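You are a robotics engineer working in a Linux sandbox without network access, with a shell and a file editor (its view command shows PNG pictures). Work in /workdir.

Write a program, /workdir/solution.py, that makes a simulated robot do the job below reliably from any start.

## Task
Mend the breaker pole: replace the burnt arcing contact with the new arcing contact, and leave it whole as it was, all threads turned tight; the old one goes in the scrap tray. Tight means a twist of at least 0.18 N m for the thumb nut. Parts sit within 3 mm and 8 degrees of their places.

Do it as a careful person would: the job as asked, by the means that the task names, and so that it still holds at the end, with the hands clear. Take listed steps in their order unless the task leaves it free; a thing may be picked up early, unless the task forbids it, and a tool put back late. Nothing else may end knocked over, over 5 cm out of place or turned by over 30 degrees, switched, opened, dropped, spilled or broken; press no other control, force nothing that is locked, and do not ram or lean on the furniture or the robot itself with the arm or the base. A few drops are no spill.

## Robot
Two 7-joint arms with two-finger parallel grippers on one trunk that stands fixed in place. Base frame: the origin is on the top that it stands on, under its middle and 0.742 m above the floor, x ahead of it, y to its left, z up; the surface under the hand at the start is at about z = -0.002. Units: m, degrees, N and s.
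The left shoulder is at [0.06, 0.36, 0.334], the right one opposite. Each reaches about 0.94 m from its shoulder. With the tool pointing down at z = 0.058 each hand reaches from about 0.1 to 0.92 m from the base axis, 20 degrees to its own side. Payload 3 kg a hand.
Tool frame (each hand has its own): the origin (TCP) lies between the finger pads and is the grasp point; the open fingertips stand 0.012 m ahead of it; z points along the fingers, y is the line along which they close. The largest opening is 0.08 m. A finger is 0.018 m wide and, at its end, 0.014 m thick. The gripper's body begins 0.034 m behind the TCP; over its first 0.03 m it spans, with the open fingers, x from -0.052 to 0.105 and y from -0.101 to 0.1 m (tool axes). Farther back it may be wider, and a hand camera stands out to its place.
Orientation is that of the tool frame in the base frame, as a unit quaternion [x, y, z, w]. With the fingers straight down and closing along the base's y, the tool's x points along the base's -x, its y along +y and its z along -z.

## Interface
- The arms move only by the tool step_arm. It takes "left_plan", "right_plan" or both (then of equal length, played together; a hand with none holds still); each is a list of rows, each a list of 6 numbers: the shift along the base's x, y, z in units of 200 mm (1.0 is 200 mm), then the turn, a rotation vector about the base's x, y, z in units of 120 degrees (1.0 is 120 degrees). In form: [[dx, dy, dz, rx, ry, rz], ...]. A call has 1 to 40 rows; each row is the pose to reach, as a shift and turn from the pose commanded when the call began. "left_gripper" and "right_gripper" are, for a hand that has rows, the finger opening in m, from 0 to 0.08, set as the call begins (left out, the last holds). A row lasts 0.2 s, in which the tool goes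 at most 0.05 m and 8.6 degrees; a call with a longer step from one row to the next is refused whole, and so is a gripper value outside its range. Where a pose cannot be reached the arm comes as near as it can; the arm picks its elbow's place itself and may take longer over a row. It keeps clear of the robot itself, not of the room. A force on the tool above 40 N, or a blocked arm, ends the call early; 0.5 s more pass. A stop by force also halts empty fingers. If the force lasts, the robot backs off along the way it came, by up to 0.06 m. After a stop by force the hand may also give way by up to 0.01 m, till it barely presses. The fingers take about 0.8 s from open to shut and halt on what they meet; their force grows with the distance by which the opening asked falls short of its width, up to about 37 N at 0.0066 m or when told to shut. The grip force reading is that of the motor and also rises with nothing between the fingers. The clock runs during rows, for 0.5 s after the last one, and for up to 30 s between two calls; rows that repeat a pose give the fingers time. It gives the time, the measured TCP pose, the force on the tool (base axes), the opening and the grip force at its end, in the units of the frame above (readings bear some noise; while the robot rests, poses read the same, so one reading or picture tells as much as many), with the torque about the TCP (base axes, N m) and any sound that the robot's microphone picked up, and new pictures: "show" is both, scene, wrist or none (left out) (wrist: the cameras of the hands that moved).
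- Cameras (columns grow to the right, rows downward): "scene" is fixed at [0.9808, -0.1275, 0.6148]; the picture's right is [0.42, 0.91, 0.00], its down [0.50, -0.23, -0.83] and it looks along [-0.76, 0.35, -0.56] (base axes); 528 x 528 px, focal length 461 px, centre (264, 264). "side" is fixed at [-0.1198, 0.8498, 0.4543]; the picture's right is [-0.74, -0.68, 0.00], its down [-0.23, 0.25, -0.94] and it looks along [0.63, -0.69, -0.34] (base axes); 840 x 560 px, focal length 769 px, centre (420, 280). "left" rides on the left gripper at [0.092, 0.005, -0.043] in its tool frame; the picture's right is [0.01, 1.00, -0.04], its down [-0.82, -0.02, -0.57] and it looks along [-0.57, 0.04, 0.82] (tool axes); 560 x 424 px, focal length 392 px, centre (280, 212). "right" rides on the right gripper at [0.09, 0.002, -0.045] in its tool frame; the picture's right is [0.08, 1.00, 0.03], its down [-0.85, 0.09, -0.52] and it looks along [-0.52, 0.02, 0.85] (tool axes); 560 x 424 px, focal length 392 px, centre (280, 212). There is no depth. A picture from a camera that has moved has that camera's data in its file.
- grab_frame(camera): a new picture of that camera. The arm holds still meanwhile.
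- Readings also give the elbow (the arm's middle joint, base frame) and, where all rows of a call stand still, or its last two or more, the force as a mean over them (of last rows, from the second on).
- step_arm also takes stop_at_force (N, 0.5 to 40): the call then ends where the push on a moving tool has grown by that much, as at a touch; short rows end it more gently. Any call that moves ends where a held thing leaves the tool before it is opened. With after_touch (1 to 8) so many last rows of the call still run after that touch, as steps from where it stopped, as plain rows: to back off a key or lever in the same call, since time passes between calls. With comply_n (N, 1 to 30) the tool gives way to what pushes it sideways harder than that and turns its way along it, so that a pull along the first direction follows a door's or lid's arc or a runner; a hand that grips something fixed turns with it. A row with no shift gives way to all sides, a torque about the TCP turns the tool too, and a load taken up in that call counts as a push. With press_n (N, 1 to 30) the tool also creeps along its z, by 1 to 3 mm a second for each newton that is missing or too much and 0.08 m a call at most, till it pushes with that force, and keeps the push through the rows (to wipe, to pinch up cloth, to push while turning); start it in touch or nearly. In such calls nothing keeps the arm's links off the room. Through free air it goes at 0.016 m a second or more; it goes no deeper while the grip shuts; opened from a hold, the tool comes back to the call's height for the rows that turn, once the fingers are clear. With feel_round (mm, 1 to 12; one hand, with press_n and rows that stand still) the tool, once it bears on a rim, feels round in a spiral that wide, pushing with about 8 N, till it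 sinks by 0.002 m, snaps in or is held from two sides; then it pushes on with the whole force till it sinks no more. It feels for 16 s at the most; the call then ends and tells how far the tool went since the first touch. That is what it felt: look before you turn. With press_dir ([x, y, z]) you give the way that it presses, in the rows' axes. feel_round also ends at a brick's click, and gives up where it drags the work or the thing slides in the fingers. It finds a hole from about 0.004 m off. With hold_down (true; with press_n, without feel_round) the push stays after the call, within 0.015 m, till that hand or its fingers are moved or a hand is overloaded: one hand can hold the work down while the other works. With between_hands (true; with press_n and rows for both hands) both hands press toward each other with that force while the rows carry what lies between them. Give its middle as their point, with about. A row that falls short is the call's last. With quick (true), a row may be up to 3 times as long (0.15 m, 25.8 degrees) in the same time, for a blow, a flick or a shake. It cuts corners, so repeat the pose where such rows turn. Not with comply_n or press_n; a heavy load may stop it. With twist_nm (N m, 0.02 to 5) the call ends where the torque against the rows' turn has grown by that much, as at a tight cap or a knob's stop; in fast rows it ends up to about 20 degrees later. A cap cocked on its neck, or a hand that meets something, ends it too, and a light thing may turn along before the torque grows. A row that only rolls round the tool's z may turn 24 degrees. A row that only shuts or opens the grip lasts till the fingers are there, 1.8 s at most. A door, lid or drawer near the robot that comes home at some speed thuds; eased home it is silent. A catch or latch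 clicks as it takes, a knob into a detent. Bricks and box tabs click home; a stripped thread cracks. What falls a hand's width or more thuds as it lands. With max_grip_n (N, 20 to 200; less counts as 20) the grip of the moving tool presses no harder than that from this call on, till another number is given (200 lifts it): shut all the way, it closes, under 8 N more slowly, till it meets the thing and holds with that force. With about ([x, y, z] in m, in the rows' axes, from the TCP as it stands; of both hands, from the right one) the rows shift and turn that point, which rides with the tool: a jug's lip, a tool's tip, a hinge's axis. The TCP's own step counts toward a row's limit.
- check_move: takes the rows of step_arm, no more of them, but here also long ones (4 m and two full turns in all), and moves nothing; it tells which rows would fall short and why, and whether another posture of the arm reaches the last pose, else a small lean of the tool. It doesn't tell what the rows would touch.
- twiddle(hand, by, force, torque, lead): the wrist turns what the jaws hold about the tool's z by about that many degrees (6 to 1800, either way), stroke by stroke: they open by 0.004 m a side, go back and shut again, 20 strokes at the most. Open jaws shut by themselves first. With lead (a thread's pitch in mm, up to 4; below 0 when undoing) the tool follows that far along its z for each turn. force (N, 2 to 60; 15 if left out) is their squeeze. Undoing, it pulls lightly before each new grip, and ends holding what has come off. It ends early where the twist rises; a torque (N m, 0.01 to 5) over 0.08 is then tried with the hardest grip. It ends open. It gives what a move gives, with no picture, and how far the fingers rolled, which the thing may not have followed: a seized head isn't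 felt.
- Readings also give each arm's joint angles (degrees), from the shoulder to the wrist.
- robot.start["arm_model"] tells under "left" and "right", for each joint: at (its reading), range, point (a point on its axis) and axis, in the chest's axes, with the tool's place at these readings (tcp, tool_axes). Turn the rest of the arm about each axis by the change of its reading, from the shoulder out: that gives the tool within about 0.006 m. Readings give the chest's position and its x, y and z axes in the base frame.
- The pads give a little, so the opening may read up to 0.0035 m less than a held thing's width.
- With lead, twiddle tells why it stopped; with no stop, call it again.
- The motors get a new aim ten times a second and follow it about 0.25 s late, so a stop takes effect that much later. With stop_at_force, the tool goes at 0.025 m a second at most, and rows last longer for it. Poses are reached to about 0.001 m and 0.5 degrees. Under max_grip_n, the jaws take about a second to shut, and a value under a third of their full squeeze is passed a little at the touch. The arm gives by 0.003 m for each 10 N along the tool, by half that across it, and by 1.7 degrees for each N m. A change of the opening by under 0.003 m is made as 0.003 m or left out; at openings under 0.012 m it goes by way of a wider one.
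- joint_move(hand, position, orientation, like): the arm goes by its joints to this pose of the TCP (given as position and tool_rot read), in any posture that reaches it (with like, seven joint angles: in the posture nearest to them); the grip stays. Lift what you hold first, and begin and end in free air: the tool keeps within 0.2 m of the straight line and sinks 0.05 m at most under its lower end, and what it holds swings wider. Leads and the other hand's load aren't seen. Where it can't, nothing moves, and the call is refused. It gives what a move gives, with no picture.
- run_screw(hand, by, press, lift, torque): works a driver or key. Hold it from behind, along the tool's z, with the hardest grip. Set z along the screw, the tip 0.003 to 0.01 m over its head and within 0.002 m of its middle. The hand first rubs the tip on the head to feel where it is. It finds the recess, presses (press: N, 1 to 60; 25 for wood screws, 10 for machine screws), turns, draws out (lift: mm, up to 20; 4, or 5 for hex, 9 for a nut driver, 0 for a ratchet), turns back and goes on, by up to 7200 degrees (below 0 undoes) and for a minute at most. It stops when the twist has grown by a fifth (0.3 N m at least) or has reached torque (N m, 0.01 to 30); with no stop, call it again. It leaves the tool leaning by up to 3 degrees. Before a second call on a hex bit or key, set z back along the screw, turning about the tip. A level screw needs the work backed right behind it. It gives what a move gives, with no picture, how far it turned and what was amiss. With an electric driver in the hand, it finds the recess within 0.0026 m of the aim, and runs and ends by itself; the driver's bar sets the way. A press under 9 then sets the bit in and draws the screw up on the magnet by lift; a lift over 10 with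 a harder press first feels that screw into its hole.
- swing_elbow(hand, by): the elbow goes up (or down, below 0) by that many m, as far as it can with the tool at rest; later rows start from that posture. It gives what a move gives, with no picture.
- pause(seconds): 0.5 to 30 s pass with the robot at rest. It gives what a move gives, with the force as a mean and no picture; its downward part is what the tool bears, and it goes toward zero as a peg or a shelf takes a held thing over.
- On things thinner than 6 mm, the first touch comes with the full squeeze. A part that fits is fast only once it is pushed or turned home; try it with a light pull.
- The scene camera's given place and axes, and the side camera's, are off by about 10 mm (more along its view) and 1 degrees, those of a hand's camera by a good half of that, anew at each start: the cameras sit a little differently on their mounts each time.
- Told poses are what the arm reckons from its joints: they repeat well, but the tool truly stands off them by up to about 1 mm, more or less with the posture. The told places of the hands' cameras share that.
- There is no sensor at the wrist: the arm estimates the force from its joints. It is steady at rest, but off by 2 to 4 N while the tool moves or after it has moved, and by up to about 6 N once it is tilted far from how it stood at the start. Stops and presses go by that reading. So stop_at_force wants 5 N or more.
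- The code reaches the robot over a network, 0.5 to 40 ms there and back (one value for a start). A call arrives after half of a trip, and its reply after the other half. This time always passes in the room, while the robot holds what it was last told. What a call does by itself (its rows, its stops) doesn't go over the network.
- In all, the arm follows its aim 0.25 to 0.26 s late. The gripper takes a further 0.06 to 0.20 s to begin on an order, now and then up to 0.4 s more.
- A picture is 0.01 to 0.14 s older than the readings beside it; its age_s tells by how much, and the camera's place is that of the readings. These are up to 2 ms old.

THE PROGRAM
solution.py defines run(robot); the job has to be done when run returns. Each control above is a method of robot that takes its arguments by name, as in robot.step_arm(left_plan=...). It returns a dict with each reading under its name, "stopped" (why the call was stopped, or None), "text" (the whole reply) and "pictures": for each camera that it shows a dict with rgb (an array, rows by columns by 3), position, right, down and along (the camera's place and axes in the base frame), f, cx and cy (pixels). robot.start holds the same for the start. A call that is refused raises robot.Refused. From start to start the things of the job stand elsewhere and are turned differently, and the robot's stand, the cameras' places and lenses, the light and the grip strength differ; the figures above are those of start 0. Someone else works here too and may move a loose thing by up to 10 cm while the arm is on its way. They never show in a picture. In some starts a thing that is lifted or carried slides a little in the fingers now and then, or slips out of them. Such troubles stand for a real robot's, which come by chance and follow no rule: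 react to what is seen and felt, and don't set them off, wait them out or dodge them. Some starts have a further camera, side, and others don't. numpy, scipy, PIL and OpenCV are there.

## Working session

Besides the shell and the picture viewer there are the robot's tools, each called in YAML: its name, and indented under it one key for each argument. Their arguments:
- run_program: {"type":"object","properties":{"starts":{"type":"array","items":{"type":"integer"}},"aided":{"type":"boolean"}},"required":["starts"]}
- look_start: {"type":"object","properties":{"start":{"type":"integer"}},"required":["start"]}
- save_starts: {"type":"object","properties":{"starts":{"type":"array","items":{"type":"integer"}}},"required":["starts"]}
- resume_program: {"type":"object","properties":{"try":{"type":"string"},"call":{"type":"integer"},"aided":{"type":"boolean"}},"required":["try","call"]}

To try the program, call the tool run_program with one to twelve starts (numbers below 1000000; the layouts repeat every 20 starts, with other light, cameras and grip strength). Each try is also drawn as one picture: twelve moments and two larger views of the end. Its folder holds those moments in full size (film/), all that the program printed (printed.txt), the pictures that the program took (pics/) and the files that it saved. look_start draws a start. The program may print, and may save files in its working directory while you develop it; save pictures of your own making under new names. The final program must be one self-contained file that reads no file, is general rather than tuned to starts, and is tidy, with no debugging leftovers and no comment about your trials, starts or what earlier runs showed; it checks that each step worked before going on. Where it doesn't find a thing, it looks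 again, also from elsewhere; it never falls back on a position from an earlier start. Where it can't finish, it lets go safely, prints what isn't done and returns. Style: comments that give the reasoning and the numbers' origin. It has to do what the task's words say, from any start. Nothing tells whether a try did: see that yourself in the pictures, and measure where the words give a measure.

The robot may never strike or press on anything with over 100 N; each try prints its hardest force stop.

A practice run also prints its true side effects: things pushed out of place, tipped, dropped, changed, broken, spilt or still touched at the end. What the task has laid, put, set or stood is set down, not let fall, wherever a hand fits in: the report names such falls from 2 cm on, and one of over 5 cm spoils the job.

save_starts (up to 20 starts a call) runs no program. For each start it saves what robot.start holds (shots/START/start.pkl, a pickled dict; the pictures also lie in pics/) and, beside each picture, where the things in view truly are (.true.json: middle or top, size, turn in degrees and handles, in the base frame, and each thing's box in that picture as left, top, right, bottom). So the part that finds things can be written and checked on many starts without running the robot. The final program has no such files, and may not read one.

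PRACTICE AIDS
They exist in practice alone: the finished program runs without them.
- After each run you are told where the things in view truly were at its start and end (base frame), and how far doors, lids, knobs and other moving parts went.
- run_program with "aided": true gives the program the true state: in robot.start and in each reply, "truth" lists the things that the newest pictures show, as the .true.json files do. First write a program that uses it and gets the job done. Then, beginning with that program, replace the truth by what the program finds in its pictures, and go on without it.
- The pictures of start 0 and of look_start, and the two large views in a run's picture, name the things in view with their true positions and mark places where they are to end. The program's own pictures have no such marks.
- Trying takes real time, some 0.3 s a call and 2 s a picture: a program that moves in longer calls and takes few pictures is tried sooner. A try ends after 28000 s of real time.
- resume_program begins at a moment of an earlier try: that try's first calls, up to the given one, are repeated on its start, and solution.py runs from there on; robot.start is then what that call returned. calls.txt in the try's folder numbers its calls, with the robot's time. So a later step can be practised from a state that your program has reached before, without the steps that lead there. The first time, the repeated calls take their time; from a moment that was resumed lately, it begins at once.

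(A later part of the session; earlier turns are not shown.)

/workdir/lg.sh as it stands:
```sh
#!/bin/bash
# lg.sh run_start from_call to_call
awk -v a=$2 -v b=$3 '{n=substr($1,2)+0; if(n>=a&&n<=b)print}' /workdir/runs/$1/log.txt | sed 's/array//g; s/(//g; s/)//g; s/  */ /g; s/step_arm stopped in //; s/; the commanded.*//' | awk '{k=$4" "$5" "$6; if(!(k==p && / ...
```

```bash
cd /workdir && ./lg.sh 033_start4 280 800 200
```

```text
[280 463] strokes 43
[281 466] carry z0.099 op 26.3 grip 40 ERR [ 0.8 -0.5 -0.6] yaw 73.0 tilt 0 tool [-0.8 0.4 -0.6]
[282 466] plan 0.1s right nut right 'take yaw 120 tilt 0', 'put', [ 410., -390., 8.], 120, 0, 0.016
[285 467] INJECTED DROP [ 393. -198. 88.]
[285 470] carry z0.100 op 46.2 grip 0 ERR [ 4.5 -53.6 60.5] yaw 72.9 tilt 0 tool [-48.6 -22.9 60.5]
[285 470] !! Slip it slipped out of the fingers
[286 471] >> hunt right nut
[304 491] 06_right_nut 0.98 [ 393. , -191.9, 21.7], -1.2, 0 ERR [ 0. 0.1 -1.2] yaw -48.2 tilt 0 inspect
[304 491] inspect 2.7s True
[304 491] >> take_off right nut
[305 491] plan 4.8s right nut right 'take yaw 119 tilt 0', 'put', [ 410., -390., 10.], 119, 0, 0.016
[311 504] 09_right_nut 0.97 [ 392.6, -191.5, 21.7], 128.8, 0 ERR [-0.4 0.5 -1.2] yaw 81.8 tilt 0
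[314 509] plan 0.1s right nut right 'take yaw 119 tilt 0', 'put', [ 410., -390., 9.], 119, 0, 0.016
[315 510] carry z0.090 op 25.9 grip 40 ERR [ 0.3 0.3 -1.5] yaw 71.6 tilt 0 tool [ 0.1 0.5 -1.5]
[317 510] INJECTED DROP [ 397. -241. 71.]
[317 512] carry z0.090 op 45.9 grip 0 ERR [-73.8 -63.8 76.9] yaw 45.7 tilt 0 tool [-20.2 -95.2 77.2]
[317 512] !! Slip it slipped out of the fingers
[318 513] >> hunt right nut
[336 533] 10_right_nut 0.99 [ 474.6, -227.4, -5. ], 0.2, 0 ERR [-0.4 -0.4 0.1] yaw -72.8 tilt 0 inspect
[336 533] inspect 3.1s True
[336 533] >> take_off right nut
[337 533] plan 2.9s right nut right 'take yaw 60 tilt 0', 'put', [ 470., -390., 10.], 75, 0, 0.008
[344 546] 13_right_nut 0.96 [ 474.8, -227.3, -5. ], 61.0, 0 ERR [-0.2 -0.3 0.1] yaw -12.0 tilt 0
[345 550] row 12 right hand: touch
[346 551] row 4 right hand: touch
[347 552] !! Mishap something was in the fingers' way
[347 552] >> hunt right nut
[364 569] 14_right_nut 0.98 [ 474.8, -227.3, -5. ], 0.5, 0 ERR [-0.2 -0.3 0.1] yaw -72.5 tilt 0 inspect
[364 569] inspect 2.6s True
[364 569] >> take_off right nut
[365 569] plan 2.7s right nut right 'take yaw 30 tilt 0', 'put', [ 470., -390., 10.], 15, 0, 0.008
[372 583] 17_right_nut 1.00 [ 474.5, -227.3, -5. ], 40.5, 0 ERR [-0.5 -0.3 0.1] yaw -32.5 tilt 0
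[373 586] row 13 right hand: touch
[374 588] row 3 right hand: touch
[375 588] !! Mishap something was in the fingers' way
[375 588] >> hunt right nut
[392 605] 18_right_nut 0.98 [ 474.8, -227.3, -5. ], -2.3, 0 ERR [-0.2 -0.3 0.1] yaw -75.3 tilt 0 inspect
[392 605] inspect 2.5s True
[392 605] >> take_off right nut
[393 605] plan 2.7s right nut right 'take yaw -152 tilt 0', 'put', [ 470., -390., 10.], -17, 0, 0.008
[400 617] 21_right_nut 0.70 [ 475. , -227.4, -5. ], -152.4, 0 ERR [-0. -0.4 0.1] yaw -45.4 tilt 0
[400 617] !! Mishap it isn't where it was
[400 617] >> hunt right nut
[418 639] 22_right_nut 0.98 [ 474.7, -227.4, -5. ], 0.1, 0 ERR [-0.3 -0.4 0.1] yaw -72.9 tilt 0 inspect
[418 639] inspect 3.1s True
[418 639] >> take_off right nut
[419 639] plan 3.0s right nut right 'take yaw -150 tilt 0', 'put', [ 470., -390., 10.], 165, 0, 0.008
[426 652] 25_right_nut 0.69 [ 475.1, -227.2, -5. ], -149.9, 0 ERR [ 0.1 -0.2 0.1] yaw -42.9 tilt 0
[426 652] !! Mishap it isn't where it was
[426 652] >> hunt right nut
[444 674] 26_right_nut 0.99 [ 474.9, -227.3, -5. ], 0.2, 0 ERR [-0.1 -0.3 0.1] yaw -72.8 tilt 0 inspect
[444 674] inspect 3.3s True
[444 674] >> take_off right nut
[445 674] plan 3.0s right nut right 'take yaw -150 tilt 0', 'put', [ 470., -390., 10.], 165, 0, 0.008
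[452 687] 29_right_nut 0.72 [ 475.1, -227.2, -5. ], -159.7, 0 ERR [ 0.1 -0.2 0.1] yaw -52.7 tilt 0
[452 687] !! Mishap it isn't where it was
[452 687] >> hunt right nut
[470 710] 30_right_nut 0.97 [ 474.9, -227.4, -5. ], -2.9, 0 ERR [-0.1 -0.4 0.1] yaw -75.9 tilt 0 inspect
[470 710] inspect 3.4s True
[470 710] >> take_off right nut
[471 710] plan 3.2s right nut right 'take yaw -153 tilt 0', 'put', [ 470., -390., 10.], 162, 0, 0.008
[478 722] 33_right_nut 0.69 [ 475. , -227.3, -5. ], -142.5, 0 ERR [-0. -0.3 0.1] yaw -35.5 tilt 0
[478 722] !! Mishap it isn't where it was
[478 722] >> hunt right nut
[496 744] 34_right_nut 0.99 [ 474.7, -227.3, -5. ], -2.9, 0 ERR [-0.3 -0.3 0.1] yaw -75.9 tilt 0 inspect
[496 744] inspect 3.2s True
[496 744] >> take_off right nut
[497 744] plan 3.1s right nut right 'take yaw -153 tilt 0', 'put', [ 470., -390., 10.], 162, 0, 0.008
[504 757] 37_right_nut 0.78 [ 474.8, -227.2, -5. ], -152.9, 0 ERR [-0.2 -0.2 0.1] yaw -45.9 tilt 0
[505 760] row 12 right hand: touch
[506 761] row 3 right hand: touch
[507 762] !! Mishap something was in the fingers' way
[507 762] >> hunt right nut
[525 784] 38_right_nut 0.99 [ 474.9, -227.3, -5. ], -0.0, 0 ERR [-0.1 -0.3 0.1] yaw -73.0 tilt 0 inspect
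[525 784] inspect 3.1s True
[525 784] >> take_off right nut
[529 796] plan 3.4s right nut left 'take yaw -150 tilt 0', 'put', [230., -60., 10.], -150, 0, 0.008
[537 810] 41_right_nut 0.73 [ 475.4, -226.2, -5. ], -151.3, 0 ERR [0.4 0.8 0.1] yaw -44.3 tilt 0
[538 813] row 13 left hand: touch
[539 814] row 4 left hand: touch
[540 815] !! Mishap something was in the fingers' way
[540 815] >> hunt right nut
[557 831] 42_right_nut 0.97 [ 474.9, -226.7, -5. ], -1.0, 0 ERR [-0.1 0.3 0.1] yaw -74.0 tilt 0 inspect
[557 831] inspect 3.4s True
[557 831] >> take_off right nut
[558 831] plan 3.2s right nut left 'take yaw -121 tilt 0', 'put', [230., -60., 10.], -106, 0, 0.008
[558 831] !! Mishap the hands can't get at it
[558 831] >> hunt right nut
[574 864] 45_right_nut 0.98 [ 475. , -226.7, -5. ], 1.5, 0 ERR [-0. 0.3 0.1] yaw -71.5 tilt 0 inspect
[574 864] inspect 3.2s True
[574 864] >> take_off right nut
[579 880] plan 3.0s right nut right 'take yaw 32 tilt 0', 'put', [ 470., -390., 10.], -73, 0, 0.008
[587 890] 48_right_nut 1.00 [ 474.8, -227.2, -5. ], 41.5, 0 ERR [-0.2 -0.2 0.1] yaw -31.5 tilt 0
[588 893] row 12 right hand: touch
[589 895] row 3 right hand: touch
[590 896] !! Mishap something was in the fingers' way
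[590 896] >> hunt right nut
[607 912] 49_right_nut 0.99 [ 475. , -227.5, -5. ], 3.1, 0 ERR [-0. -0.5 0.1] yaw -69.9 tilt 0 inspect
[607 912] inspect 2.8s True
[607 912] >> take_off right nut
[608 912] plan 3.0s right nut right 'take yaw -147 tilt 0', 'put', [ 470., -390., 10.], 78, 0, 0.008
[615 925] 52_right_nut 0.85 [ 475.1, -227. , -5. ], -147.1, 0 ERR [ 0.1 -0. 0.1] yaw -40.1 tilt 0
[616 928] row 13 right hand: touch
[617 929] row 4 right hand: touch
[618 930] !! Mishap something was in the fingers' way
[618 930] >> hunt right nut
[636 952] 53_right_nut 0.99 [ 474.8, -227.4, -5. ], 0.9, 0 ERR [-0.2 -0.4 0.1] yaw -72.1 tilt 0 inspect
[636 952] inspect 3.2s True
[636 952] >> take_off right nut
[637 952] plan 2.8s right nut right 'take yaw 61 tilt 0', 'put', [ 470., -390., 10.], 166, 0, 0.008
[644 967] 56_right_nut 0.96 [ 474.7, -227.5, -5. ], 48.9, 0 ERR [-0.3 -0.5 0.1] yaw -24.1 tilt 0
[645 970] row 12 right hand: touch
[646 971] row 3 right hand: touch
[647 972] !! Mishap something was in the fingers' way
[647 972] >> hunt right nut
[664 989] 57_right_nut 0.99 [ 474.7, -227.4, -5. ], -1.3, 0 ERR [-0.3 -0.4 0.1] yaw -74.3 tilt 0 inspect
[664 989] inspect 3.1s True
[664 989] >> take_off right nut
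[668 1002] plan 3.5s right nut left 'take yaw 29 tilt 0', 'put', [230., -60., 10.], 14, 0, 0.008
[676 1016] 60_right_nut 1.00 [ 474.7, -226.8, -5. ], 38.7, 0 ERR [-0.3 0.2 0.1] yaw -34.3 tilt 0
[677 1019] row 12 left hand: touch
[678 1020] row 4 left hand: touch
[679 1021] !! Mishap something was in the fingers' way
[679 1021] >> hunt right nut
[697 1042] 61_right_nut 0.99 [ 474.9, -226.8, -5. ], 1.5, 0 ERR [-0.1 0.2 0.1] yaw -71.5 tilt 0 inspect
[697 1042] inspect 3.2s True
[697 1042] >> take_off right nut
[698 1042] plan 2.9s right nut left 'take yaw -119 tilt 0', 'put', [230., -60., 10.], -14, 0, 0.008
[703 1061] drag [-7.76 28.98 0. ] right 75 20
[711 1077] row 10 right hand: touch
[712 1080] !! Mishap the hands can't get at it
[712 1080] >> hunt right nut
[729 1099] 64_right_nut 0.99 [ 463.9, -231.5, -5. ], -2.0, 0 ERR [-0.1 -0.5 0.1] yaw -65.0 tilt 0 inspect
[729 1099] inspect 2.8s True
[729 1099] >> take_off right nut
[730 1099] plan 1.2s right nut right 'take yaw -2 tilt 0', 'put', [ 470., -390., 14.], -77, 0, 0.016
[738 1113] 67_right_nut 1.00 [ 463.6, -231.8, -5. ], 8.0, 0 ERR [-0.4 -0.8 0.1] yaw -55.0 tilt 0
[745 1126] plan 0.1s right nut right 'take yaw -2 tilt 1', 'put', [ 470., -390., 13.], -2, 0, 0.016
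[746 1128] carry z0.093 op 29.2 grip 40 ERR [-0.4 -1.4 -0.4] yaw -69.9 tilt 1 tool [-0.4 1.4 -0.4]
[749 1130] 68_held 0.37 [ 470.3, -390.1, 69.5], -1.9, 1 ERR [-0.6 -2. -0.4] yaw -70.9 tilt 2 [-0.67 0.92 0.36] 0.36 [-0.67 0.92 0.36]
[749 1130] bare 18
[750 1130] plan 0.1s right nut right 'take yaw -2 tilt 0', 'put', [ 560., -390., 13.], -2, 0, 0.016
[755 1136] 69_held 0.50 [ 560.5, -390.2, 70.5], -1.9, 1 ERR [-0.6 -1.2 -0.4] yaw -72.9 tilt 2 [-0.88 0.07 -0.68] 0.5 [-0.88 0.07 -0.68]
[755 1136] bare 22
[756 1136] plan 0.1s right nut right 'take yaw -2 tilt 0', 'put', [ 380., -420., 13.], -2, 0, 0.016
[761 1141] 70_held 0.50 [ 382.3, -419.7, 71.7], -1.9, 2 ERR [ 0. -1.7 0.8] yaw -73.9 tilt 2 [-0.96 -0.56 -1.62] 0.5 [-0.96 -0.56 -1.62]
[761 1141] bare 30
[762 1141] plan 0.0s right nut right 'take yaw -2 tilt 0', 'put', [ 410., -330., 13.], -2, 0, 0.016
[766 1145] 71_held 0.29 [ 410.1, -330.2, 70.7], -2.1, 0 ERR [-0.9 -1.2 -0.2] yaw -75.1 tilt 2 [-0.49 0.09 0.32] 0.28 [-0.49 0.09 0.32]
[766 1145] bare 20
[766 1145] !! Mishap there is no free place for it
[767 1145] plan 0.0s right nut right 'take yaw -2 tilt 0', 'put', [ 410., -390., 13.], -2, 0, 0.016
[771 1149] 72_held 0.45 [ 409.1, -390.1, 71.8], -2.1, 1 ERR [-1.8 -1.2 1. ] yaw -75.1 tilt 2 [-0.06 -0.85 0.77] 0.44 [-0.06 -0.85 0.77]
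[771 1149] bare 19
[772 1149] plan 0.1s right nut right 'take yaw -2 tilt 0', 'put', [ 500., -390., 13.], -2, 0, 0.016
[777 1154] 73_held 0.45 [ 502.4, -389.8, 70.9], -1.9, 1 ERR [-0.7 -1.8 0. ] yaw -74.9 tilt 2 [-0.94 0.07 -1.01] 0.45 [-0.94 0.07 -1.01]
[777 1154] bare 28
[778 1154] plan 0.1s right nut right 'take yaw -2 tilt 0', 'put', [ 560., -330., 13.], -2, 0, 0.016
[781 1158] carry z0.092 op 28.9 grip 40 ERR [-2.2 -1.1 -0.6] yaw -74.9 tilt 2 tool [-2.2 1.1 -0.6]
[783 1159] 74_held 0.44 [ 560.5, -330.1, 71.1], -1.9, 0 ERR [-1.6 -1.1 0.2] yaw -74.9 tilt 2 [-0.56 -0.88 -0.32] 0.43 [-0.56 -0.88 -0.32]
[783 1159] bare 20
[784 1159] plan 0.1s right nut right 'take yaw -2 tilt 0', 'put', [ 560., -240., 13.], -2, 0, 0.016
[789 1164] 75_held 0.51 [ 560.7, -240.2, 71.6], -2.2, 0 ERR [-1.3 -1.2 0.7] yaw -75.2 tilt 2 [-0.44 -0.5 -0.2 ] 0.51 [-0.44 -0.5 -0.2 ]
[789 1164] bare 24
[790 1164] plan 0.1s right nut right 'take yaw -2 tilt 0', 'put', [ 560., -390., 13.], -2, 0, 0.016
[794 1168] 76_held 0.49 [ 560.9, -390.2, 71.4], -2.1, 1 ERR [-1.2 -1.1 0.5] yaw -75.1 tilt 2 [-0.69 -0.39 -0.68] 0.48 [-0.69 -0.39 -0.68]
[794 1168] bare 28
[795 1168] plan 0.1s right nut right 'take yaw -2 tilt 0', 'put', [ 470., -390., 13.], -2, 0, 0.016
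[799 1172] 77_held 0.51 [ 472.2, -390. , 71.2], -2.1, 1 ERR [-0. -1. 0.3] yaw -75.1 tilt 2 [-1.52 -0.15 -0.94] 0.5 [-1.52 -0.15 -0.94]
[799 1172] bare 29
[800 1172] plan 0.1s right nut right 'take yaw -2 tilt 0', 'put', [ 380., -420., 13.], -2, 0, 0.016
```

```bash
cd /workdir && ls runs/033_start4 | head -30; ./lg.sh 033_start9 270 450 200; ./lg.sh 033_start16 260 460 200
```

```text
01_left_nut.pkl
01_left_nut.png
02_left_nut.pkl
02_left_nut.png
03_left_nut.pkl
03_left_nut.png
04_left_nut.pkl
04_left_nut.png
05_right_nut.pkl
05_right_nut.png
06_right_nut.pkl
06_right_nut.png
07_right_nut.pkl
07_right_nut.png
08_right_nut.pkl
08_right_nut.png
09_right_nut.pkl
09_right_nut.png
10_right_nut.pkl
10_right_nut.png
11_right_nut.pkl
11_right_nut.png
12_right_nut.pkl
12_right_nut.png
13_right_nut.pkl
13_right_nut.png
14_right_nut.pkl
14_right_nut.png
15_right_nut.pkl
15_right_nut.png
[270 474] plan 0.1s right nut right 'take yaw 121 tilt 0', 'put', [ 410., -420., 16.], 121, 0, 0.016
[273 475] INJECTED DROP [ 359. -189. 99.]
[273 478] carry z0.113 op 47.7 grip 0 ERR [27. 32.9 90.3] yaw -82.8 tilt 32 tool [14. 40.2 90.3]
[273 478] !! Slip it slipped out of the fingers
[274 479] >> hunt right nut
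[292 499] 05_right_nut 0.96 [ 352.2, -263.5, 2.1], 0.7, 0 ERR [ 0.2 0.5 -0.4] yaw -20.3 tilt 0 inspect
[292 499] inspect 3.0s True
[292 499] >> take_off right nut
[293 499] plan 2.3s right nut right 'take yaw 121 tilt 0', 'put', [ 410., -420., 22.], 121, 0, 0.008
[300 511] 08_right_nut 0.98 [ 352.1, -263.5, 2.1], 110.7, 0 ERR [ 0.1 0.5 -0.4] yaw 89.7 tilt 0
[301 514] row 14 right hand: touch
[302 515] row 3 right hand: touch
[303 516] !! Mishap something was in the fingers' way
[303 516] >> hunt right nut
[321 537] 09_right_nut 0.97 [ 352.1, -263.3, 2.1], -0.5, 0 ERR [ 0.1 0.7 -0.4] yaw -21.5 tilt 0 inspect
[321 537] inspect 3.0s True
[321 537] >> take_off right nut
[322 537] plan 2.1s right nut right 'take yaw 89 tilt 0', 'put', [ 410., -420., 22.], 74, 0, 0.008
[329 549] 12_right_nut 1.00 [ 352.2, -263.5, 2.1], 99.5, 0 ERR [ 0.2 0.5 -0.4] yaw 78.5 tilt 0
[330 552] row 14 right hand: touch
[331 553] row 3 right hand: touch
[332 554] !! Mishap something was in the fingers' way
[332 554] >> hunt right nut
[349 574] 13_right_nut 0.97 [ 352. , -263.5, 2.1], -0.1, 0 ERR [ 0. 0.5 -0.4] yaw -21.1 tilt 0 inspect
[349 574] inspect 2.7s True
[349 574] >> take_off right nut
[350 574] plan 2.1s right nut right 'take yaw 30 tilt 0', 'put', [ 410., -420., 22.], 45, 0, 0.008
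[357 587] 16_right_nut 0.98 [ 352.3, -263.7, 2.1], 16.3, 0 ERR [ 0.3 0.3 -0.4] yaw -4.7 tilt 0
[358 591] row 14 right hand: touch
[359 592] row 3 right hand: touch
[360 593] !! Mishap something was in the fingers' way
[360 593] >> hunt right nut
[377 610] 17_right_nut 0.98 [ 352.1, -263.5, 2.1], -0.3, 0 ERR [ 0.1 0.5 -0.4] yaw -21.3 tilt 0 inspect
[377 610] inspect 2.6s True
[377 610] >> take_off right nut
[378 610] plan 2.0s right nut right 'take yaw -60 tilt 0', 'put', [ 410., -420., 22.], -15, 0, 0.008
[386 627] 20_right_nut 0.97 [ 351.9, -263.6, 2.1], -60.3, 0 ERR [-0.1 0.4 -0.4] yaw -81.3 tilt 0
[387 631] row 14 right hand: touch
[388 632] row 3 right hand: touch
[389 633] !! Mishap something was in the fingers' way
[389 633] >> hunt right nut
[406 650] 21_right_nut 0.97 [ 352. , -263.5, 2.1], 0.1, 0 ERR [ 0. 0.5 -0.4] yaw -20.9 tilt 0 inspect
[406 650] inspect 3.1s True
[406 650] >> take_off right nut
[407 650] plan 2.4s right nut right 'take yaw -90 tilt 0', 'put', [ 410., -420., 22.], -60, 0, 0.008
[408 650] drag [15. 25.98 0. ] right 0 0
[416 670] row 11 right hand: the force on the tool passed its limit at 40 N the readings are from after the stop
[417 673] row 11 right hand: the force on the tool passed its limit at 51 N the readings are from after the stop
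[417 673] !! Mishap the hands can't get at it
[417 673] >> hunt right nut
[434 690] 24_right_nut 0.97 [ 348.5, -265. , 2.1], 0.1, 0 ERR [-0.5 -0. -0.4] yaw -18.9 tilt 0 inspect
[434 690] inspect 3.2s True
[434 690] >> take_off right nut
[434 690] plan 5.5s right nut right None
[434 690] plan 5.7s right nut right None
[435 690] drag [15. 25.98 0. ] right 0 0
[443 720] row 10 right hand: touch
[444 721] row 3 right hand: the force on the tool passed its limit at 50 N the readings are from after the stop
[444 721] !! Mishap the hands can't get at it
[444 721] >> hunt right nut
[261 444] carry z0.119 op 60.3 grip 36 ERR [ 0.1 -0.5 0.4] yaw 0.2 tilt 0 tool [0.1 0.5 0.4]
[262 444] plan 0.2s hood right 'take yaw 5 tilt 0', 'put', [ 560., -330., 40.], 5, 0, 0.016
[265 447] INJECTED DROP [388. 135. 106.]
[265 448] carry z0.154 op 79.9 grip 0 ERR [-83. 41.1 107.5] yaw 15.3 tilt 162 tool [-78.8 -48.9 107.3]
[265 448] !! Slip it slipped out of the fingers
[266 450] >> hunt hood
[283 465] 08_hood 0.86 [498.9, 44.4, 55.4], -9.9, 180 ERR [-0.1 -0.6 0.2] yaw 0.1 tilt 180 inspect
[283 465] inspect 3.2s True
[283 465] >> take_off hood
[283 465] >> take_off keeper
[284 465] plan 1.4s keeper right 'take yaw 5 tilt 0', 'put', [200., 120., 7.], 5, 0, 0.016
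[291 479] 11_keeper 1.00 [369.8, 180.9, 41.6], 5.1, 0 ERR [-0.2 -0.1 -0.4] yaw 0.1 tilt 0
[295 490] step_arm heard: pop
[295 490] carry z0.096 op 39.2 grip 36 ERR [-0.5 -0.3 0. ] yaw 0.0 tilt 0 tool [-0.5 0.3 0. ]
[297 490] plan 0.1s keeper right 'take yaw 5 tilt 0', 'put', [200., 120., 6.], 5, 0, 0.016
[302 496] 12_held 0.94 [200.9, 120.4, 70.6], 5.0, 0 ERR [-0.1 -0.6 -0.4] yaw 0.0 tilt 0 [-0.43 0.4 -0.33] 0.94 [-0.43 0.4 -0.33]
[302 496] bare 0
[304 503] row 13 right hand: touch
[304 503] down [0.34 0.28 0.44]
[307 506] 13_keeper 1.00 [200.5, 120.5, -9.1], 5.1, 0 ERR [ 0.5 -0.5 -0. ] yaw 0.1 tilt 0
[307 506] >> scrap burnt contact
[308 506] plan 1.0s burnt contact right 'take yaw 5 tilt 0', 'put', [326., 7., 34.], 5, 0, 0.016
[314 513] 14_burnt_contact 1.00 [370. , 181. , 26.9], 7.0, 0 ERR [-0. 0. -1.] yaw 2.0 tilt 0
[321 524] carry z0.086 op 16.3 grip 36 ERR [-0.2 -0.4 -0.6] yaw -0.0 tilt 0 tool [-0.2 0.4 -0.6]
[322 524] plan 0.1s burnt contact right 'take yaw 7 tilt 0', 'put', [326., 7., 34.], 5, 0, 0.016
[326 528] 15_held 0.99 [325.8, 8. , 74.6], 4.5, 0 ERR [-0.2 -0. -0.2] yaw -0.5 tilt 0 [ 0.33 -0.15 0.1 ] 0.99 [ 0.33 -0.15 0.1 ]
[326 528] 16_tray 1.00 [332.6, 15. , -9.1], 55.2, 0 ERR [ 2.6 -1. -0.8] yaw 0.2 tilt 0
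[327 528] plan 0.0s burnt contact right 'take yaw 4 tilt 0', 'put', [333., 15., 34.], 10, 0, 0.016
[331 531] 17_held 0.98 [332.2, 14.3, 75.6], 9.9, 0 ERR [ 0.3 -0.6 -0.2] yaw -0.1 tilt 0 [ 0.25 -0.36 0.34] 0.98 [ 0.25 -0.36 0.34]
[331 531] 18_tray 1.00 [332.8, 15.3, -9.1], 55.4, 0 ERR [ 2.8 -0.7 -0.8] yaw 0.4 tilt 0
[333 539] row 14 right hand: touch
[333 539] down [-0.22 -0.06 -0.08]
[336 542] 19_burnt_contact 1.00 [332.7, 14.8, -5.3], 10.1, 0 ERR [-0.3 -0.2 -0.1] yaw 0.1 tilt 0
[337 542] 20_tray 0.99 [333.1, 15.1, -9.1], 55.2, 0 ERR [ 3.1 -0.9 -0.8] yaw 0.2 tilt 0
[337 542] >> put_on new contact
[338 542] plan 0.8s new contact right 'take yaw 70 tilt 0', 'put', [370., 181., 76.], 5, 0, 0.016
[342 547] 21_new_contact 0.99 [466.5, 235.2, -9.1], 70.8, 0 ERR [-0.5 -0.8 0.1] yaw -0.2 tilt 0
[349 558] carry z0.121 op 15.5 grip 36 ERR [-0.1 -0.8 -0.6] yaw 0.1 tilt 1 tool [-0.8 0.1 -0.6]
[352 561] 22_held 0.92 [370. , 181.2, 83.2], 4.8, 2 ERR [-0.7 -0.9 0.4] yaw -0.2 tilt 1 [ 1.12 -0.9 -1.53] 0.91 [ 1.12 -0.9 -1.53]
[352 561] pole [-0.01 -0.33 -0. ] 0.06
[358 570] row 10 right hand: touch
[358 570] missed [ 0.4 0.61 12.26]
[359 573] step_arm the right tool went since the first touch: [-0.0004, 0.0001, -0.0124] | stopped in row 2 right hand: it sank and bears again, or is held from two sides
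[359 573] insert [-0.1 0.51 -0.44] -0.32
[360 576] press 0 [ -7.3 -11.4 29.1] False
[361 577] carry z0.075 op 15.5 grip 36 ERR [ 0.7 -0.4 -2.1] yaw -0.2 tilt 0 tool [ 0.7 0.5 -2.1]
[364 580] 23_new_contact 0.97 [369.9, 181.2, 27.4], 4.1, 0 ERR [-0.1 -0.8 -0.4] yaw -0.9 tilt 0
[364 580] home [-0.02 0.28 0.24] True
[364 580] >> put_on keeper
[365 580] plan 0.6s keeper right 'take yaw 5 tilt 0', 'put', [370., 181., 57.], 5, 0, 0.016
[372 589] 24_keeper 1.00 [200.4, 120.4, -9.1], 5.0, 0 ERR [ 0.4 -0.6 -0. ] yaw -0.0 tilt 0
[379 600] carry z0.092 op 39.2 grip 36 ERR [ 0.4 -0. -0.6] yaw 0.3 tilt 0 tool [ 0.4 0.1 -0.6]
[383 604] 25_held 0.96 [370.2, 180.6, 96.8], 4.8, 2 ERR [-0.1 -0.4 -0.1] yaw -0.2 tilt 0 [ 0.39 -0.38 -2.17] 0.95 [ 0.39 -0.38 -2.17]
[383 604] pole [ 0.09 -0.14 -0. ] -0.0
[388 615] row 10 right hand: touch
[388 615] insert [0.03 0.34 1.37] 0.14
[389 618] step_arm heard: snap
[389 618] press 0 [ -8. -12.9 29.3] True
[393 623] 26_keeper 1.00 [369.9, 180.8, 41.4], 5.4, 0 ERR [-0.1 -0.2 -0.5] yaw 0.4 tilt 0
[393 623] home [-0.05 -0.11 0.14] True
[393 623] >> put_on hood
[394 623] plan 0.4s hood right 'take yaw 170 tilt 47', 'put', [ 555., -327., 40.], -55, 25, 0.016
[402 638] 27_hood 0.63 [499.2, 44.3, 55.4], 170.0, 180 ERR [ 0.2 -0.7 0.2] yaw -0.0 tilt 180
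[402 638] !! Mishap it isn't where it was
[402 638] >> hunt hood
[420 659] 28_hood 0.83 [498.7, 44.3, 55.4], 169.9, 180 ERR [-0.3 -0.7 0.2] yaw -0.1 tilt 180 inspect
[420 659] inspect 8.3s True
[420 659] >> put_on hood
[421 659] plan 0.3s hood right 'take yaw 170 tilt 47', 'put', [ 555., -327., 40.], -55, 25, 0.016
[428 677] 31_hood 0.64 [499. , 44.1, 55.4], 169.9, 180 ERR [ 0. -0.9 0.2] yaw -0.1 tilt 180
[428 677] !! Mishap it isn't where it was
[428 677] >> hunt hood
[446 698] 32_hood 0.83 [498.8, 44.2, 55.3], 169.9, 180 ERR [-0.2 -0.8 0.1] yaw -0.1 tilt 180 inspect
[446 698] inspect 22.3s True
[446 698] >> put_on hood
[447 698] plan 0.3s hood right 'take yaw 170 tilt 47', 'put', [ 555., -327., 40.], -55, 25, 0.016
[454 731] 35_hood 0.65 [499.2, 44.3, 55.3], 170.0, 180 ERR [ 0.2 -0.6 0.1] yaw -0.0 tilt 180
[454 731] !! Mishap it isn't where it was
[454 731] >> hunt hood
```

```bash
cd /workdir && cat devlog.py; cat src/30_arm.py
```

```text
# ---- DEV ONLY ----
import pickle, time, traceback, os
np.set_printoptions(suppress=True, linewidth=200, precision=2)
_LOG = open("log.txt", "w")
_S = dict(n=0, clock=0.0, truth=None, pics=0, ims=0, rel=None)
_S["drops"] = 0; DROP, MAXDROP, SHORT = @DROP@, 9, @SHORT@
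_TN = {"left nut": "thumb nut", "right nut": "thumb nut", "hood": "arc hood", "keeper": "contact keeper", "burnt contact": "burnt arcing contact", "new contact": "arcing contact", "tray": "scrap tray"}
def log(*a):
    print("[%d %.0f]" % (_S["n"], _S["clock"]), *a, file=_LOG, flush=True)
def _centre(t):
    l = t.shape.skin; return t.at((l.min(0) + l.max(0)) / 2)
def _true(name, t):
    c = [x for x in (_S["truth"] or []) if x["name"] == _TN.get(name) and "centre" in x]
    if not c or t is None: return ""
    x = min(c, key=lambda x: np.linalg.norm(x["centre"] - _centre(t)))
    _S["err"] = np.r_[(_centre(t) - x["centre"]) * 1e3, (x.get("tilt") or 0) / 1.5]
    return "ERR %s yaw %.1f tilt %s" % (((_centre(t) - x["centre"]) * 1e3).round(1), wrap(t.yaw - x["yaw"] - 90, 180), x.get("tilt"))
class _Robot:
    def __init__(s, r): s.r = r; s.start = r.start; s.Refused = r.Refused; s.job = None
    def __getattr__(s, k):
        f = getattr(s.r, k)
        def g(**kw):
            _S["n"] += 1
            if _S["clock"] > 2500: raise TimeoutError("dev cutoff")
            try:
                j = s.job
                if DROP and k == "step_arm" and j and j.arm.held is not None and "press_n" not in kw and _S["drops"] < MAXDROP:
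                    a = j.arm; key = a.name + "_plan"; rows = np.array(kw[key]); r = None
                    d = np.linalg.norm(np.diff(np.r_[[np.zeros(6)], rows], axis=0)[:, :3], axis=1) * .2
                    for i in range(1, len(rows) - 1):
                        t = a.load[0].moved(rows[i, :3] * .2)
                        if t.skin[:, 2].min() > 0.025 and _RNG.random() < DROP * (d[i] + .003) * (DROP < 2 or max(j.bench[q].over(t.middle[None] * (1, 1, 0), .015)[0] for q in ("pole", "tray")) > 0 and np.linalg.norm((t.p - j.seat(j.carried).p)[:2]) > .02 and _S["drops"] < 4):
                            f(**{**kw, key: rows[:i].tolist()}); _S["n"] += 1; _S["drops"] += 1
                            rest = rows[i:i + 3].copy(); rest[:, :3] -= rows[i - 1, :3]; rest[:, 3:] = 0
                            r = dict(f(**{key: rest.tolist(), a.name + "_gripper": min(.08, a.width + .02)}))
                            r["stopped"] = "the held thing left the tool"; log("INJECTED DROP", (t.p * 1e3).round()); break
                    r = r or f(**kw)
                else: r = f(**kw)
            except s.Refused as e:
                log("REFUSED", k, e); raise
            _S["clock"] = r.get("clock", _S["clock"]); _S["truth"] = r.get("truth", _S["truth"])
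            if k == "grab_frame": _S["pics"] += 1
            ex = " | ".join(l for l in r["text"].split("\n") if l and not l.startswith(("left_", "right_", "chest", "clock", "truth", "stops so far", "head pan")) and "joints allow" not in l and "every row" not in l)
            ex = ex.replace("the force on the tool changed by as much as was asked; the commanded pose now lies on the row's line, as far along as the tool got", "touch")
            if ex and k not in ("grab_frame", "check_move"): log("   ", k, ex[:330])
            j = s.job
            if j and j.arm.held is not None and _S["truth"] and k == "step_arm":
                a = j.arm; P = Pose(r[a.name + "_position"], Rotation.from_quat(r[a.name + "_tool_rot"]).as_matrix())
                e = _true(j.carried, P @ a.held)
                if e and (_S["rel"] is None or np.linalg.norm(_S["rel"] - _S["err"]) > 1.8):
                    log("      carry z%.3f op %.1f grip %.0f" % (P.p[2], r[a.name + "_opening"] * 1e3, r[a.name + "_grip_force"]), e, "tool", (-_S["err"][:3] @ P.R).round(1)); _S["rel"] = _S["err"]
            elif k == "step_arm": _S["rel"] = None
            return r
        return g
def _draw(view, things):
    im = np.clip(view.rgb * 1.3, 0, 255).astype(np.uint8)
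    for t in things:
        if t is not None:
            for p in view.edges_of(t)[1]: cv2.circle(im, tuple((p * 16).astype(int)), 14, (0, 255, 0), -1, cv2.LINE_AA, 4)
    return im
def _note(self, what, *a):
    if a and isinstance(a[0], View):
        v, q, t = a[:3]; _S["ims"] += 1; f = "%02d_%s" % (_S["ims"], what.replace(" ", "_"))
        cv2.imwrite(f + ".png", _draw(v, [t])[..., ::-1])
        ser = lambda t: t and ([k for k, x in globals().items() if x is t.shape], t.p, t.R, t.scale)
        pickle.dump(dict(pic=dict(v.picture), mount=self.arm.mount, white=self.arm.white, pose=(self.arm.pose.p, self.arm.pose.R), opening=self.arm.opening, held=ser(self.arm.held), thing=ser(t), bench={k: ser(x) for k, x in self.bench.items()}, level=self.bench.level, truth=_S["truth"]), open(f + ".pkl", "wb"))
        log(f, "%.2f" % q, t and ((t.p * 1e3).round(1), round(float(t.yaw), 1), round(float(t.tilt))), _true(self.carried if what == "held" else what, t), *[x * [1e3, 1e3, 1] if isinstance(x, np.ndarray) else x for x in a[3:]])
    else:
        log(what, *[x * 1e3 if i == 0 and isinstance(x, np.ndarray) else x for i, x in enumerate(a)])
Job.note = _note
def _wrap(cls, k, after=None):
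    f = getattr(cls, k, None)
    if f is None: return
    def g(self, *a, **kw):
        t0 = time.process_time()
        if not after: log(">>", k, *[x for x in a if isinstance(x, str)])
        try: r = f(self, *a, **kw)
        except (Mishap, Stuck) as e:
            if not getattr(e, "seen", 0): log("!!", type(e).__name__, e); e.seen = 1
            raise
        if after: log(k, "%.1fs" % (time.process_time() - t0), *after(self, r, *a))
        return r
    g.__name__ = k; setattr(cls, k, g)
for k in ("take_off", "scrap", "put_on", "hunt"): _wrap(Job, k)
_wrap(Job, "calibrate", lambda s, r, *a: (s.arm.name, s.arm.mount[:3] * 1e3, np.degrees(s.arm.mount[3:]), s.arm.pole.p * 1e3, round(s.arm.pole.yaw, 2), round(s.arm.pole.scale, 4), s.arm.white))
_wrap(Job, "survey", lambda s, r: [(k, t and (t.p * 1e3).round(), t and round(float(t.yaw)), _true(k, t)) for k, t in s.bench.items() if k in ("leaflet", "tray", "new contact", "hood")])
_wrap(Job, "plan", lambda s, r, *a: (a[0], s.arm.name, r and ("take yaw %.0f tilt %.0f" % (r[0].yaw, 180 - r[0].tilt), "put", (r[1].p * 1e3).round(), round(float(r[1].yaw)), round(float(180 - r[1].tilt)), s.gap)))
_wrap(Job, "inspect", lambda s, r, *a: (r,))
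if SHORT:
    _po = Job.put_on
    def put_on(s, name): return _po(s, name) or ("nut" in name and s.seated(name))
    Job.put_on = put_on
_run, _init = run, Job.__init__
def _i(self, robot): _init(self, robot); robot.job = self
Job.__init__ = _i
def run(robot):
    global _RNG
    t0 = time.time(); _RNG = np.random.default_rng(8 + int(np.asarray(robot.start["pictures"]["scene"]["rgb"], float).sum()))
    if SHORT: Job.screw = lambda s, name: True
    try: _run(_Robot(robot))
    except Exception:
        log(traceback.format_exc()); print(traceback.format_exc()[-600:])
    print("calls %d clock %.0f pics %d real %.0f cpu %.0f" % (_S["n"], _S["clock"], _S["pics"], time.time() - t0, time.process_time()))


# -------------------------------------------------------------------------------------------- arms

DOWN = turn("y", 180)  # the tool's axes with the fingers straight down
TIP = 12.4 * MM  # shut fingertips touch this far ahead of the TCP
WIDE = 0.08  # the largest opening
SLIDE = 0.025  # about as far as a thing can slide down between the pads and still be held
PAD_GIVE = 3.5 * MM  # the opening may read this much less than the width of what is held


class Mishap(Exception):
    """A step went wrong in a way that another try may mend."""


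class Slip(Mishap):
    """The thing in the hand has left the fingers."""


class Stuck(Exception):
    """The job can't be finished."""


def hand_pose(p, yaw=0.0, pitch=0.0):
    """Fingers down; at a pitch of about 30 degrees it is the camera that looks straight down."""
    return Pose(p, turn("z", yaw) @ turn("y", pitch) @ DOWN)


def backed(pose, distance):
    """The tool pose drawn back along the fingers."""
    return pose.moved(-distance * pose.R[:, 2])


class Bench(dict):
    """The things that are known to stand on the bench, by name."""

    level = 0.0  # the height of its top, once that is measured

    def others(self, *names):
        return [thing for name, thing in self.items() if name not in names]

    def over(self, points, margin=0.0, but=()):
        """How far each point has to rise to be above the bench and all that is within the margin."""
        return np.max([self.level - points[:, 2], *(t.over(points, margin) for t in self.others(*but))], 0)

    def covers(self, points):
        """Which points lie over the bench. Round it stand posts, a sign and a partition."""
        x, y, _ = self["upstand"].local(points).T
        return (x < BENCH_BACK) & (abs(y) < BENCH_SIDE)


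class Arm:
    """One arm with its hand and camera, and its ways over the bench."""

    def __init__(self, robot, name, bench):
        self.robot, self.name, self.bench = robot, name, bench
        self.side = 1 if name == "left" else -1
        self.shoulder = np.array([0.06, 0.36 * self.side])
        self.mount, self.white = np.zeros(6), np.ones(3)  # its camera's error in pose, and its colour cast
        self.pole = None  # where this arm, with its own small errors, finds the pole
        self.held = None  # the thing between the fingers, in the tool frame
        self.width = 0.0  # the opening when it was taken
        self.snapped = False  # whether a catch has been heard
        self.read(robot.start)
        self.aim = self.pose  # rows count from the commanded pose, which a load parts from the true one

    def read(self, reply):
        self.pose = Pose(reply[self.name + "_position"], Rotation.from_quat(reply[self.name + "_tool_rot"]).as_matrix())
        self.opening, self.force = reply[self.name + "_opening"], np.array(reply[self.name + "_ft_force"])
        self.stopped, self.text = reply.get("stopped") or "", reply.get("text", "")
        self.snapped |= "snap" in self.text

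    @property
    def load(self):
        """A list of what it holds, in the base frame."""
        return [] if self.held is None else [self.pose @ self.held]

    def skin(self, pose, opening):
        """Points all over the hand and wrist at this pose. The sixth joint lies 0.21 m behind the
        TCP and 0.088 m off the tool's axis, toward the arm; the forearm bulges out 0.13 m along it."""
        inward = unit(np.r_[self.shoulder - pose.p[:2], 0] @ pose.R * (1, 1, 0))
        wrist = [BALL + 0.088 * inward - 0.21 * UP + side * np.cross(inward, UP) for side in (-0.06, 0, 0.06)]
        hand = np.concatenate([PALM.skin, fingers_shape(round(opening, 3)).skin]) * MM
        return pose.p + np.concatenate([hand, *wrist]) @ pose.R.T

    def look(self):
        picture = self.robot.grab_frame(camera=self.name)["pictures"][self.name]
        fingers = Thing(fingers_shape(round(self.opening, 3)), self.pose.p, self.pose.R)
        return View(picture, self.mount, self.white, fingers)

    def rows(self, poses):
        """The poses as a plan. Each turn goes on from the one before, also beyond half a turn."""
        rows, turned = [], np.zeros(3)
        for pose in poses:
            short = Rotation.from_matrix(pose.R @ self.aim.R.T).as_rotvec(degrees=True)
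            turned = min((short, short - 360 * unit(short)), key=lambda v: np.linalg.norm(v - turned))
            rows.append(np.r_[(pose.p - self.aim.p) / 0.2, turned / 120].tolist())
        return {self.name + "_plan": rows}

    def play(self, poses, opening=None, **options):
        """Go through the poses, one a row. Tells whether it got to the end without a stop."""
        if opening is not None:
            options[self.name + "_gripper"] = float(min(opening, WIDE))
        for i in range(0, len(poses), 20):  # 20 rows turn by less than half a turn
            try:
                self.read(self.robot.step_arm(**self.rows(poses[i:i + 20]), **options))
            except self.robot.Refused as refusal:
                raise Mishap(f"a move was refused: {refusal}") from refusal
            self.aim = self.pose if self.stopped or "out of reach" in self.text else poses[i:i + 20][-1]
            # The pads give by up to 3.5 mm; jaws that shut further than that have lost their hold.
            if self.held is not None and ("left the tool" in self.stopped or self.opening < self.width - 4 * MM):
                raise Slip("it slipped out of the fingers")
            if self.stopped:
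                return False
        return True

    def toward(self, pose, step, degrees):
        """Poses on the straight way there, each at most so far and so many degrees from the last."""
        shift, turned = pose.p - self.aim.p, Rotation.from_matrix(pose.R @ self.aim.R.T).as_rotvec()
        count = int(max(np.linalg.norm(shift) / step, np.degrees(np.linalg.norm(turned)) / degrees)) + 1
        return [self.aim.moved(shift * t, spin(turned * t)) for t in np.arange(1, count + 1) / count]

    def line(self, pose, step=0.03, rest=0, **options):
        """Go straight there, just within the 8.6 degrees that a row may turn, and stay for `rest` rows."""
        return self.play(self.toward(pose, step, 8.4) + [pose] * rest, **options)

    def stroke(self, opening, pose):
        """Shut or open the fingers, in a row of its own that waits for them, then roll to the pose.
        Rows that only roll may turn by up to 24 degrees."""
        self.play([self.aim, *self.toward(pose, 0.01, 18)], opening)

    def grip(self, opening):
        """A stop by force takes back the order to the fingers, so it is given till a call runs through."""
        if not any(self.play([self.aim], opening) for _ in range(4)):
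            raise Mishap("the fingers are stopped each time")

    def touch(self, pose, step=1.5 * MM):
        """Go slowly toward the pose; tells whether something was in the way. The force reading
        wanders by up to 4 N, so 7 N is the lightest touch that is sure."""
        return not self.line(pose, step, rest=1, stop_at_force=7)

    def settle(self, pose):
        """In free air: joint friction leaves the tool up to 1 mm off, and nudges take most of that away."""
        for _ in range(4):
            if np.linalg.norm((pose.p - self.pose.p)[:2]) < 0.35 * MM and angle_between(pose.R, self.pose.R) < 0.3:
                break
            self.aim = self.pose
            self.line(pose, rest=1)

    def roll(self, pose):
        """The middle of the yaws that the wrist covers at this place, and the pose's yaw from that."""
        x, y = pose.p[:2] - self.shoulder
        middle = np.degrees(np.arctan2(y, x)) - 45 * self.side
        return middle, wrap(pose.yaw - middle)

    def strain(self, pose):
        """0 well within reach, 1 at its limit. The wrist, 0.21 m behind the TCP, gets from 0.30 to
        0.78 m from its shoulder, to 0.175 m from the other one, rolls 164 degrees each way
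        and leans by 40 degrees toward the shoulder."""
        wrist = (pose.p - 0.21 * pose.R[:, 2])[:2]
        own, other = np.linalg.norm(wrist - self.shoulder * [(1, 1), (1, -1)], axis=1)
        lean = np.degrees(np.arcsin(pose.R[:2, 2] @ unit(wrist - self.shoulder)))
        return max(0, (0.35 - own) / 0.06, (own - 0.73) / 0.06, (0.26 - other) / 0.085,
                   (abs(self.roll(pose)[1]) - 135) / 25, (lean - 20) / 20)

    def above(self, pose):
        """The pose raised till it is safe at speed: 15 mm from all that is known, and above the
        tallest loose thing, the hood of up to 70 mm, wherever someone may have put it. What it holds
        has to pass even if it has slid down."""
        def rise(points, clearance):
            return max(self.bench.over(points, 0.015).max() + clearance, self.bench.level + 0.08 - points[:, 2].min())

        load = rise((pose @ self.held).skin, SLIDE + 0.005) if self.held else 0
        return pose.raised(max(rise(self.skin(pose, self.opening), 0.015), load, 0))

    def across(self, start, end):
        """Poses from start to end, bent round the shoulder and turning the way that the wrist allows."""
        yaws = np.array([sum(self.roll(pose)) for pose in (start, end)])
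        leans = np.array([Rotation.from_matrix(turn("z", -q.yaw) @ q.R @ DOWN).as_rotvec() for q in (start, end)])
        degrees = abs(yaws[1] - yaws[0]) + np.degrees(np.linalg.norm(leans[1] - leans[0]))
        count = int(max(np.linalg.norm(end.p - start.p) / 0.025, degrees / 8)) + 1
        nearest = min(0.34, *(np.linalg.norm(pose.p[:2] - self.shoulder) for pose in (start, end)))
        poses = []
        for t in np.arange(count + 1) / count:
            share = np.array([1 - t, t])
            p = share @ [start.p, end.p]
            p[:2] = self.shoulder + unit(p[:2] - self.shoulder) * max(np.linalg.norm(p[:2] - self.shoulder), nearest)
            poses.append(Pose(p, turn("z", share @ yaws) @ spin(share @ leans) @ DOWN))
        return poses

    def route(self, start, end):
        """The way from above the start to above the end, as low as is safe."""
        poses = self.across(self.above(start), self.above(end))
        needed = np.array([self.above(pose).p[2] for pose in poses])
        # It is up one row before an obstacle, and climbs by no more than 25 mm a row.
        apart = abs(np.arange(len(poses)) - np.arange(len(poses))[:, None])
        heights = (needed - 0.025 * np.maximum(apart - 1, 0)).max(1)
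        return [pose.raised(height - pose.p[2]) for pose, height in zip(poses, heights)]

    def reaches(self, *stops):
        """Whether the arm gets to these poses in turn. A check takes 40 rows, so 10 are spent on each way."""
        poses = []
        for start, end in zip((self.aim, *stops), stops):
            route = self.route(start, end)
            poses += [*route[:-1:len(route) // 8 + 1], route[-1], end]
        try:
            return "fall short" not in self.robot.check_move(**self.rows(poses))["text"]
        except self.robot.Refused:
            return False

    def travel(self, pose, opening=None):
        """Up, across and down to the pose; the last part, among the things, gently."""
        self.aim = self.pose
        if opening is not None and abs(min(opening, WIDE) - self.opening) > 2 * MM:
            self.line(self.above(self.aim))
            self.grip(opening)
        route = self.route(self.aim, pose)
        low = self.above(pose)
        if not (self.line(route[0]) and self.play(self.toward(route[1], 0.045, 8.5) + route[2:])
                and self.near(route[-1], 0.015)):
            raise Mishap(f"the {self.name} arm didn't get across")
        self.line(low, rest=2)
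        if low.p[2] > pose.p[2] and self.near(low, 0.015):
            self.touch(pose, 4 * MM)
        if not self.near(pose, 0.015):
            raise Mishap(f"the {self.name} arm didn't get down")

    def near(self, pose, distance):
        return np.linalg.norm(pose.p - self.pose.p) < distance and angle_between(pose.R, self.pose.R) < 5
```

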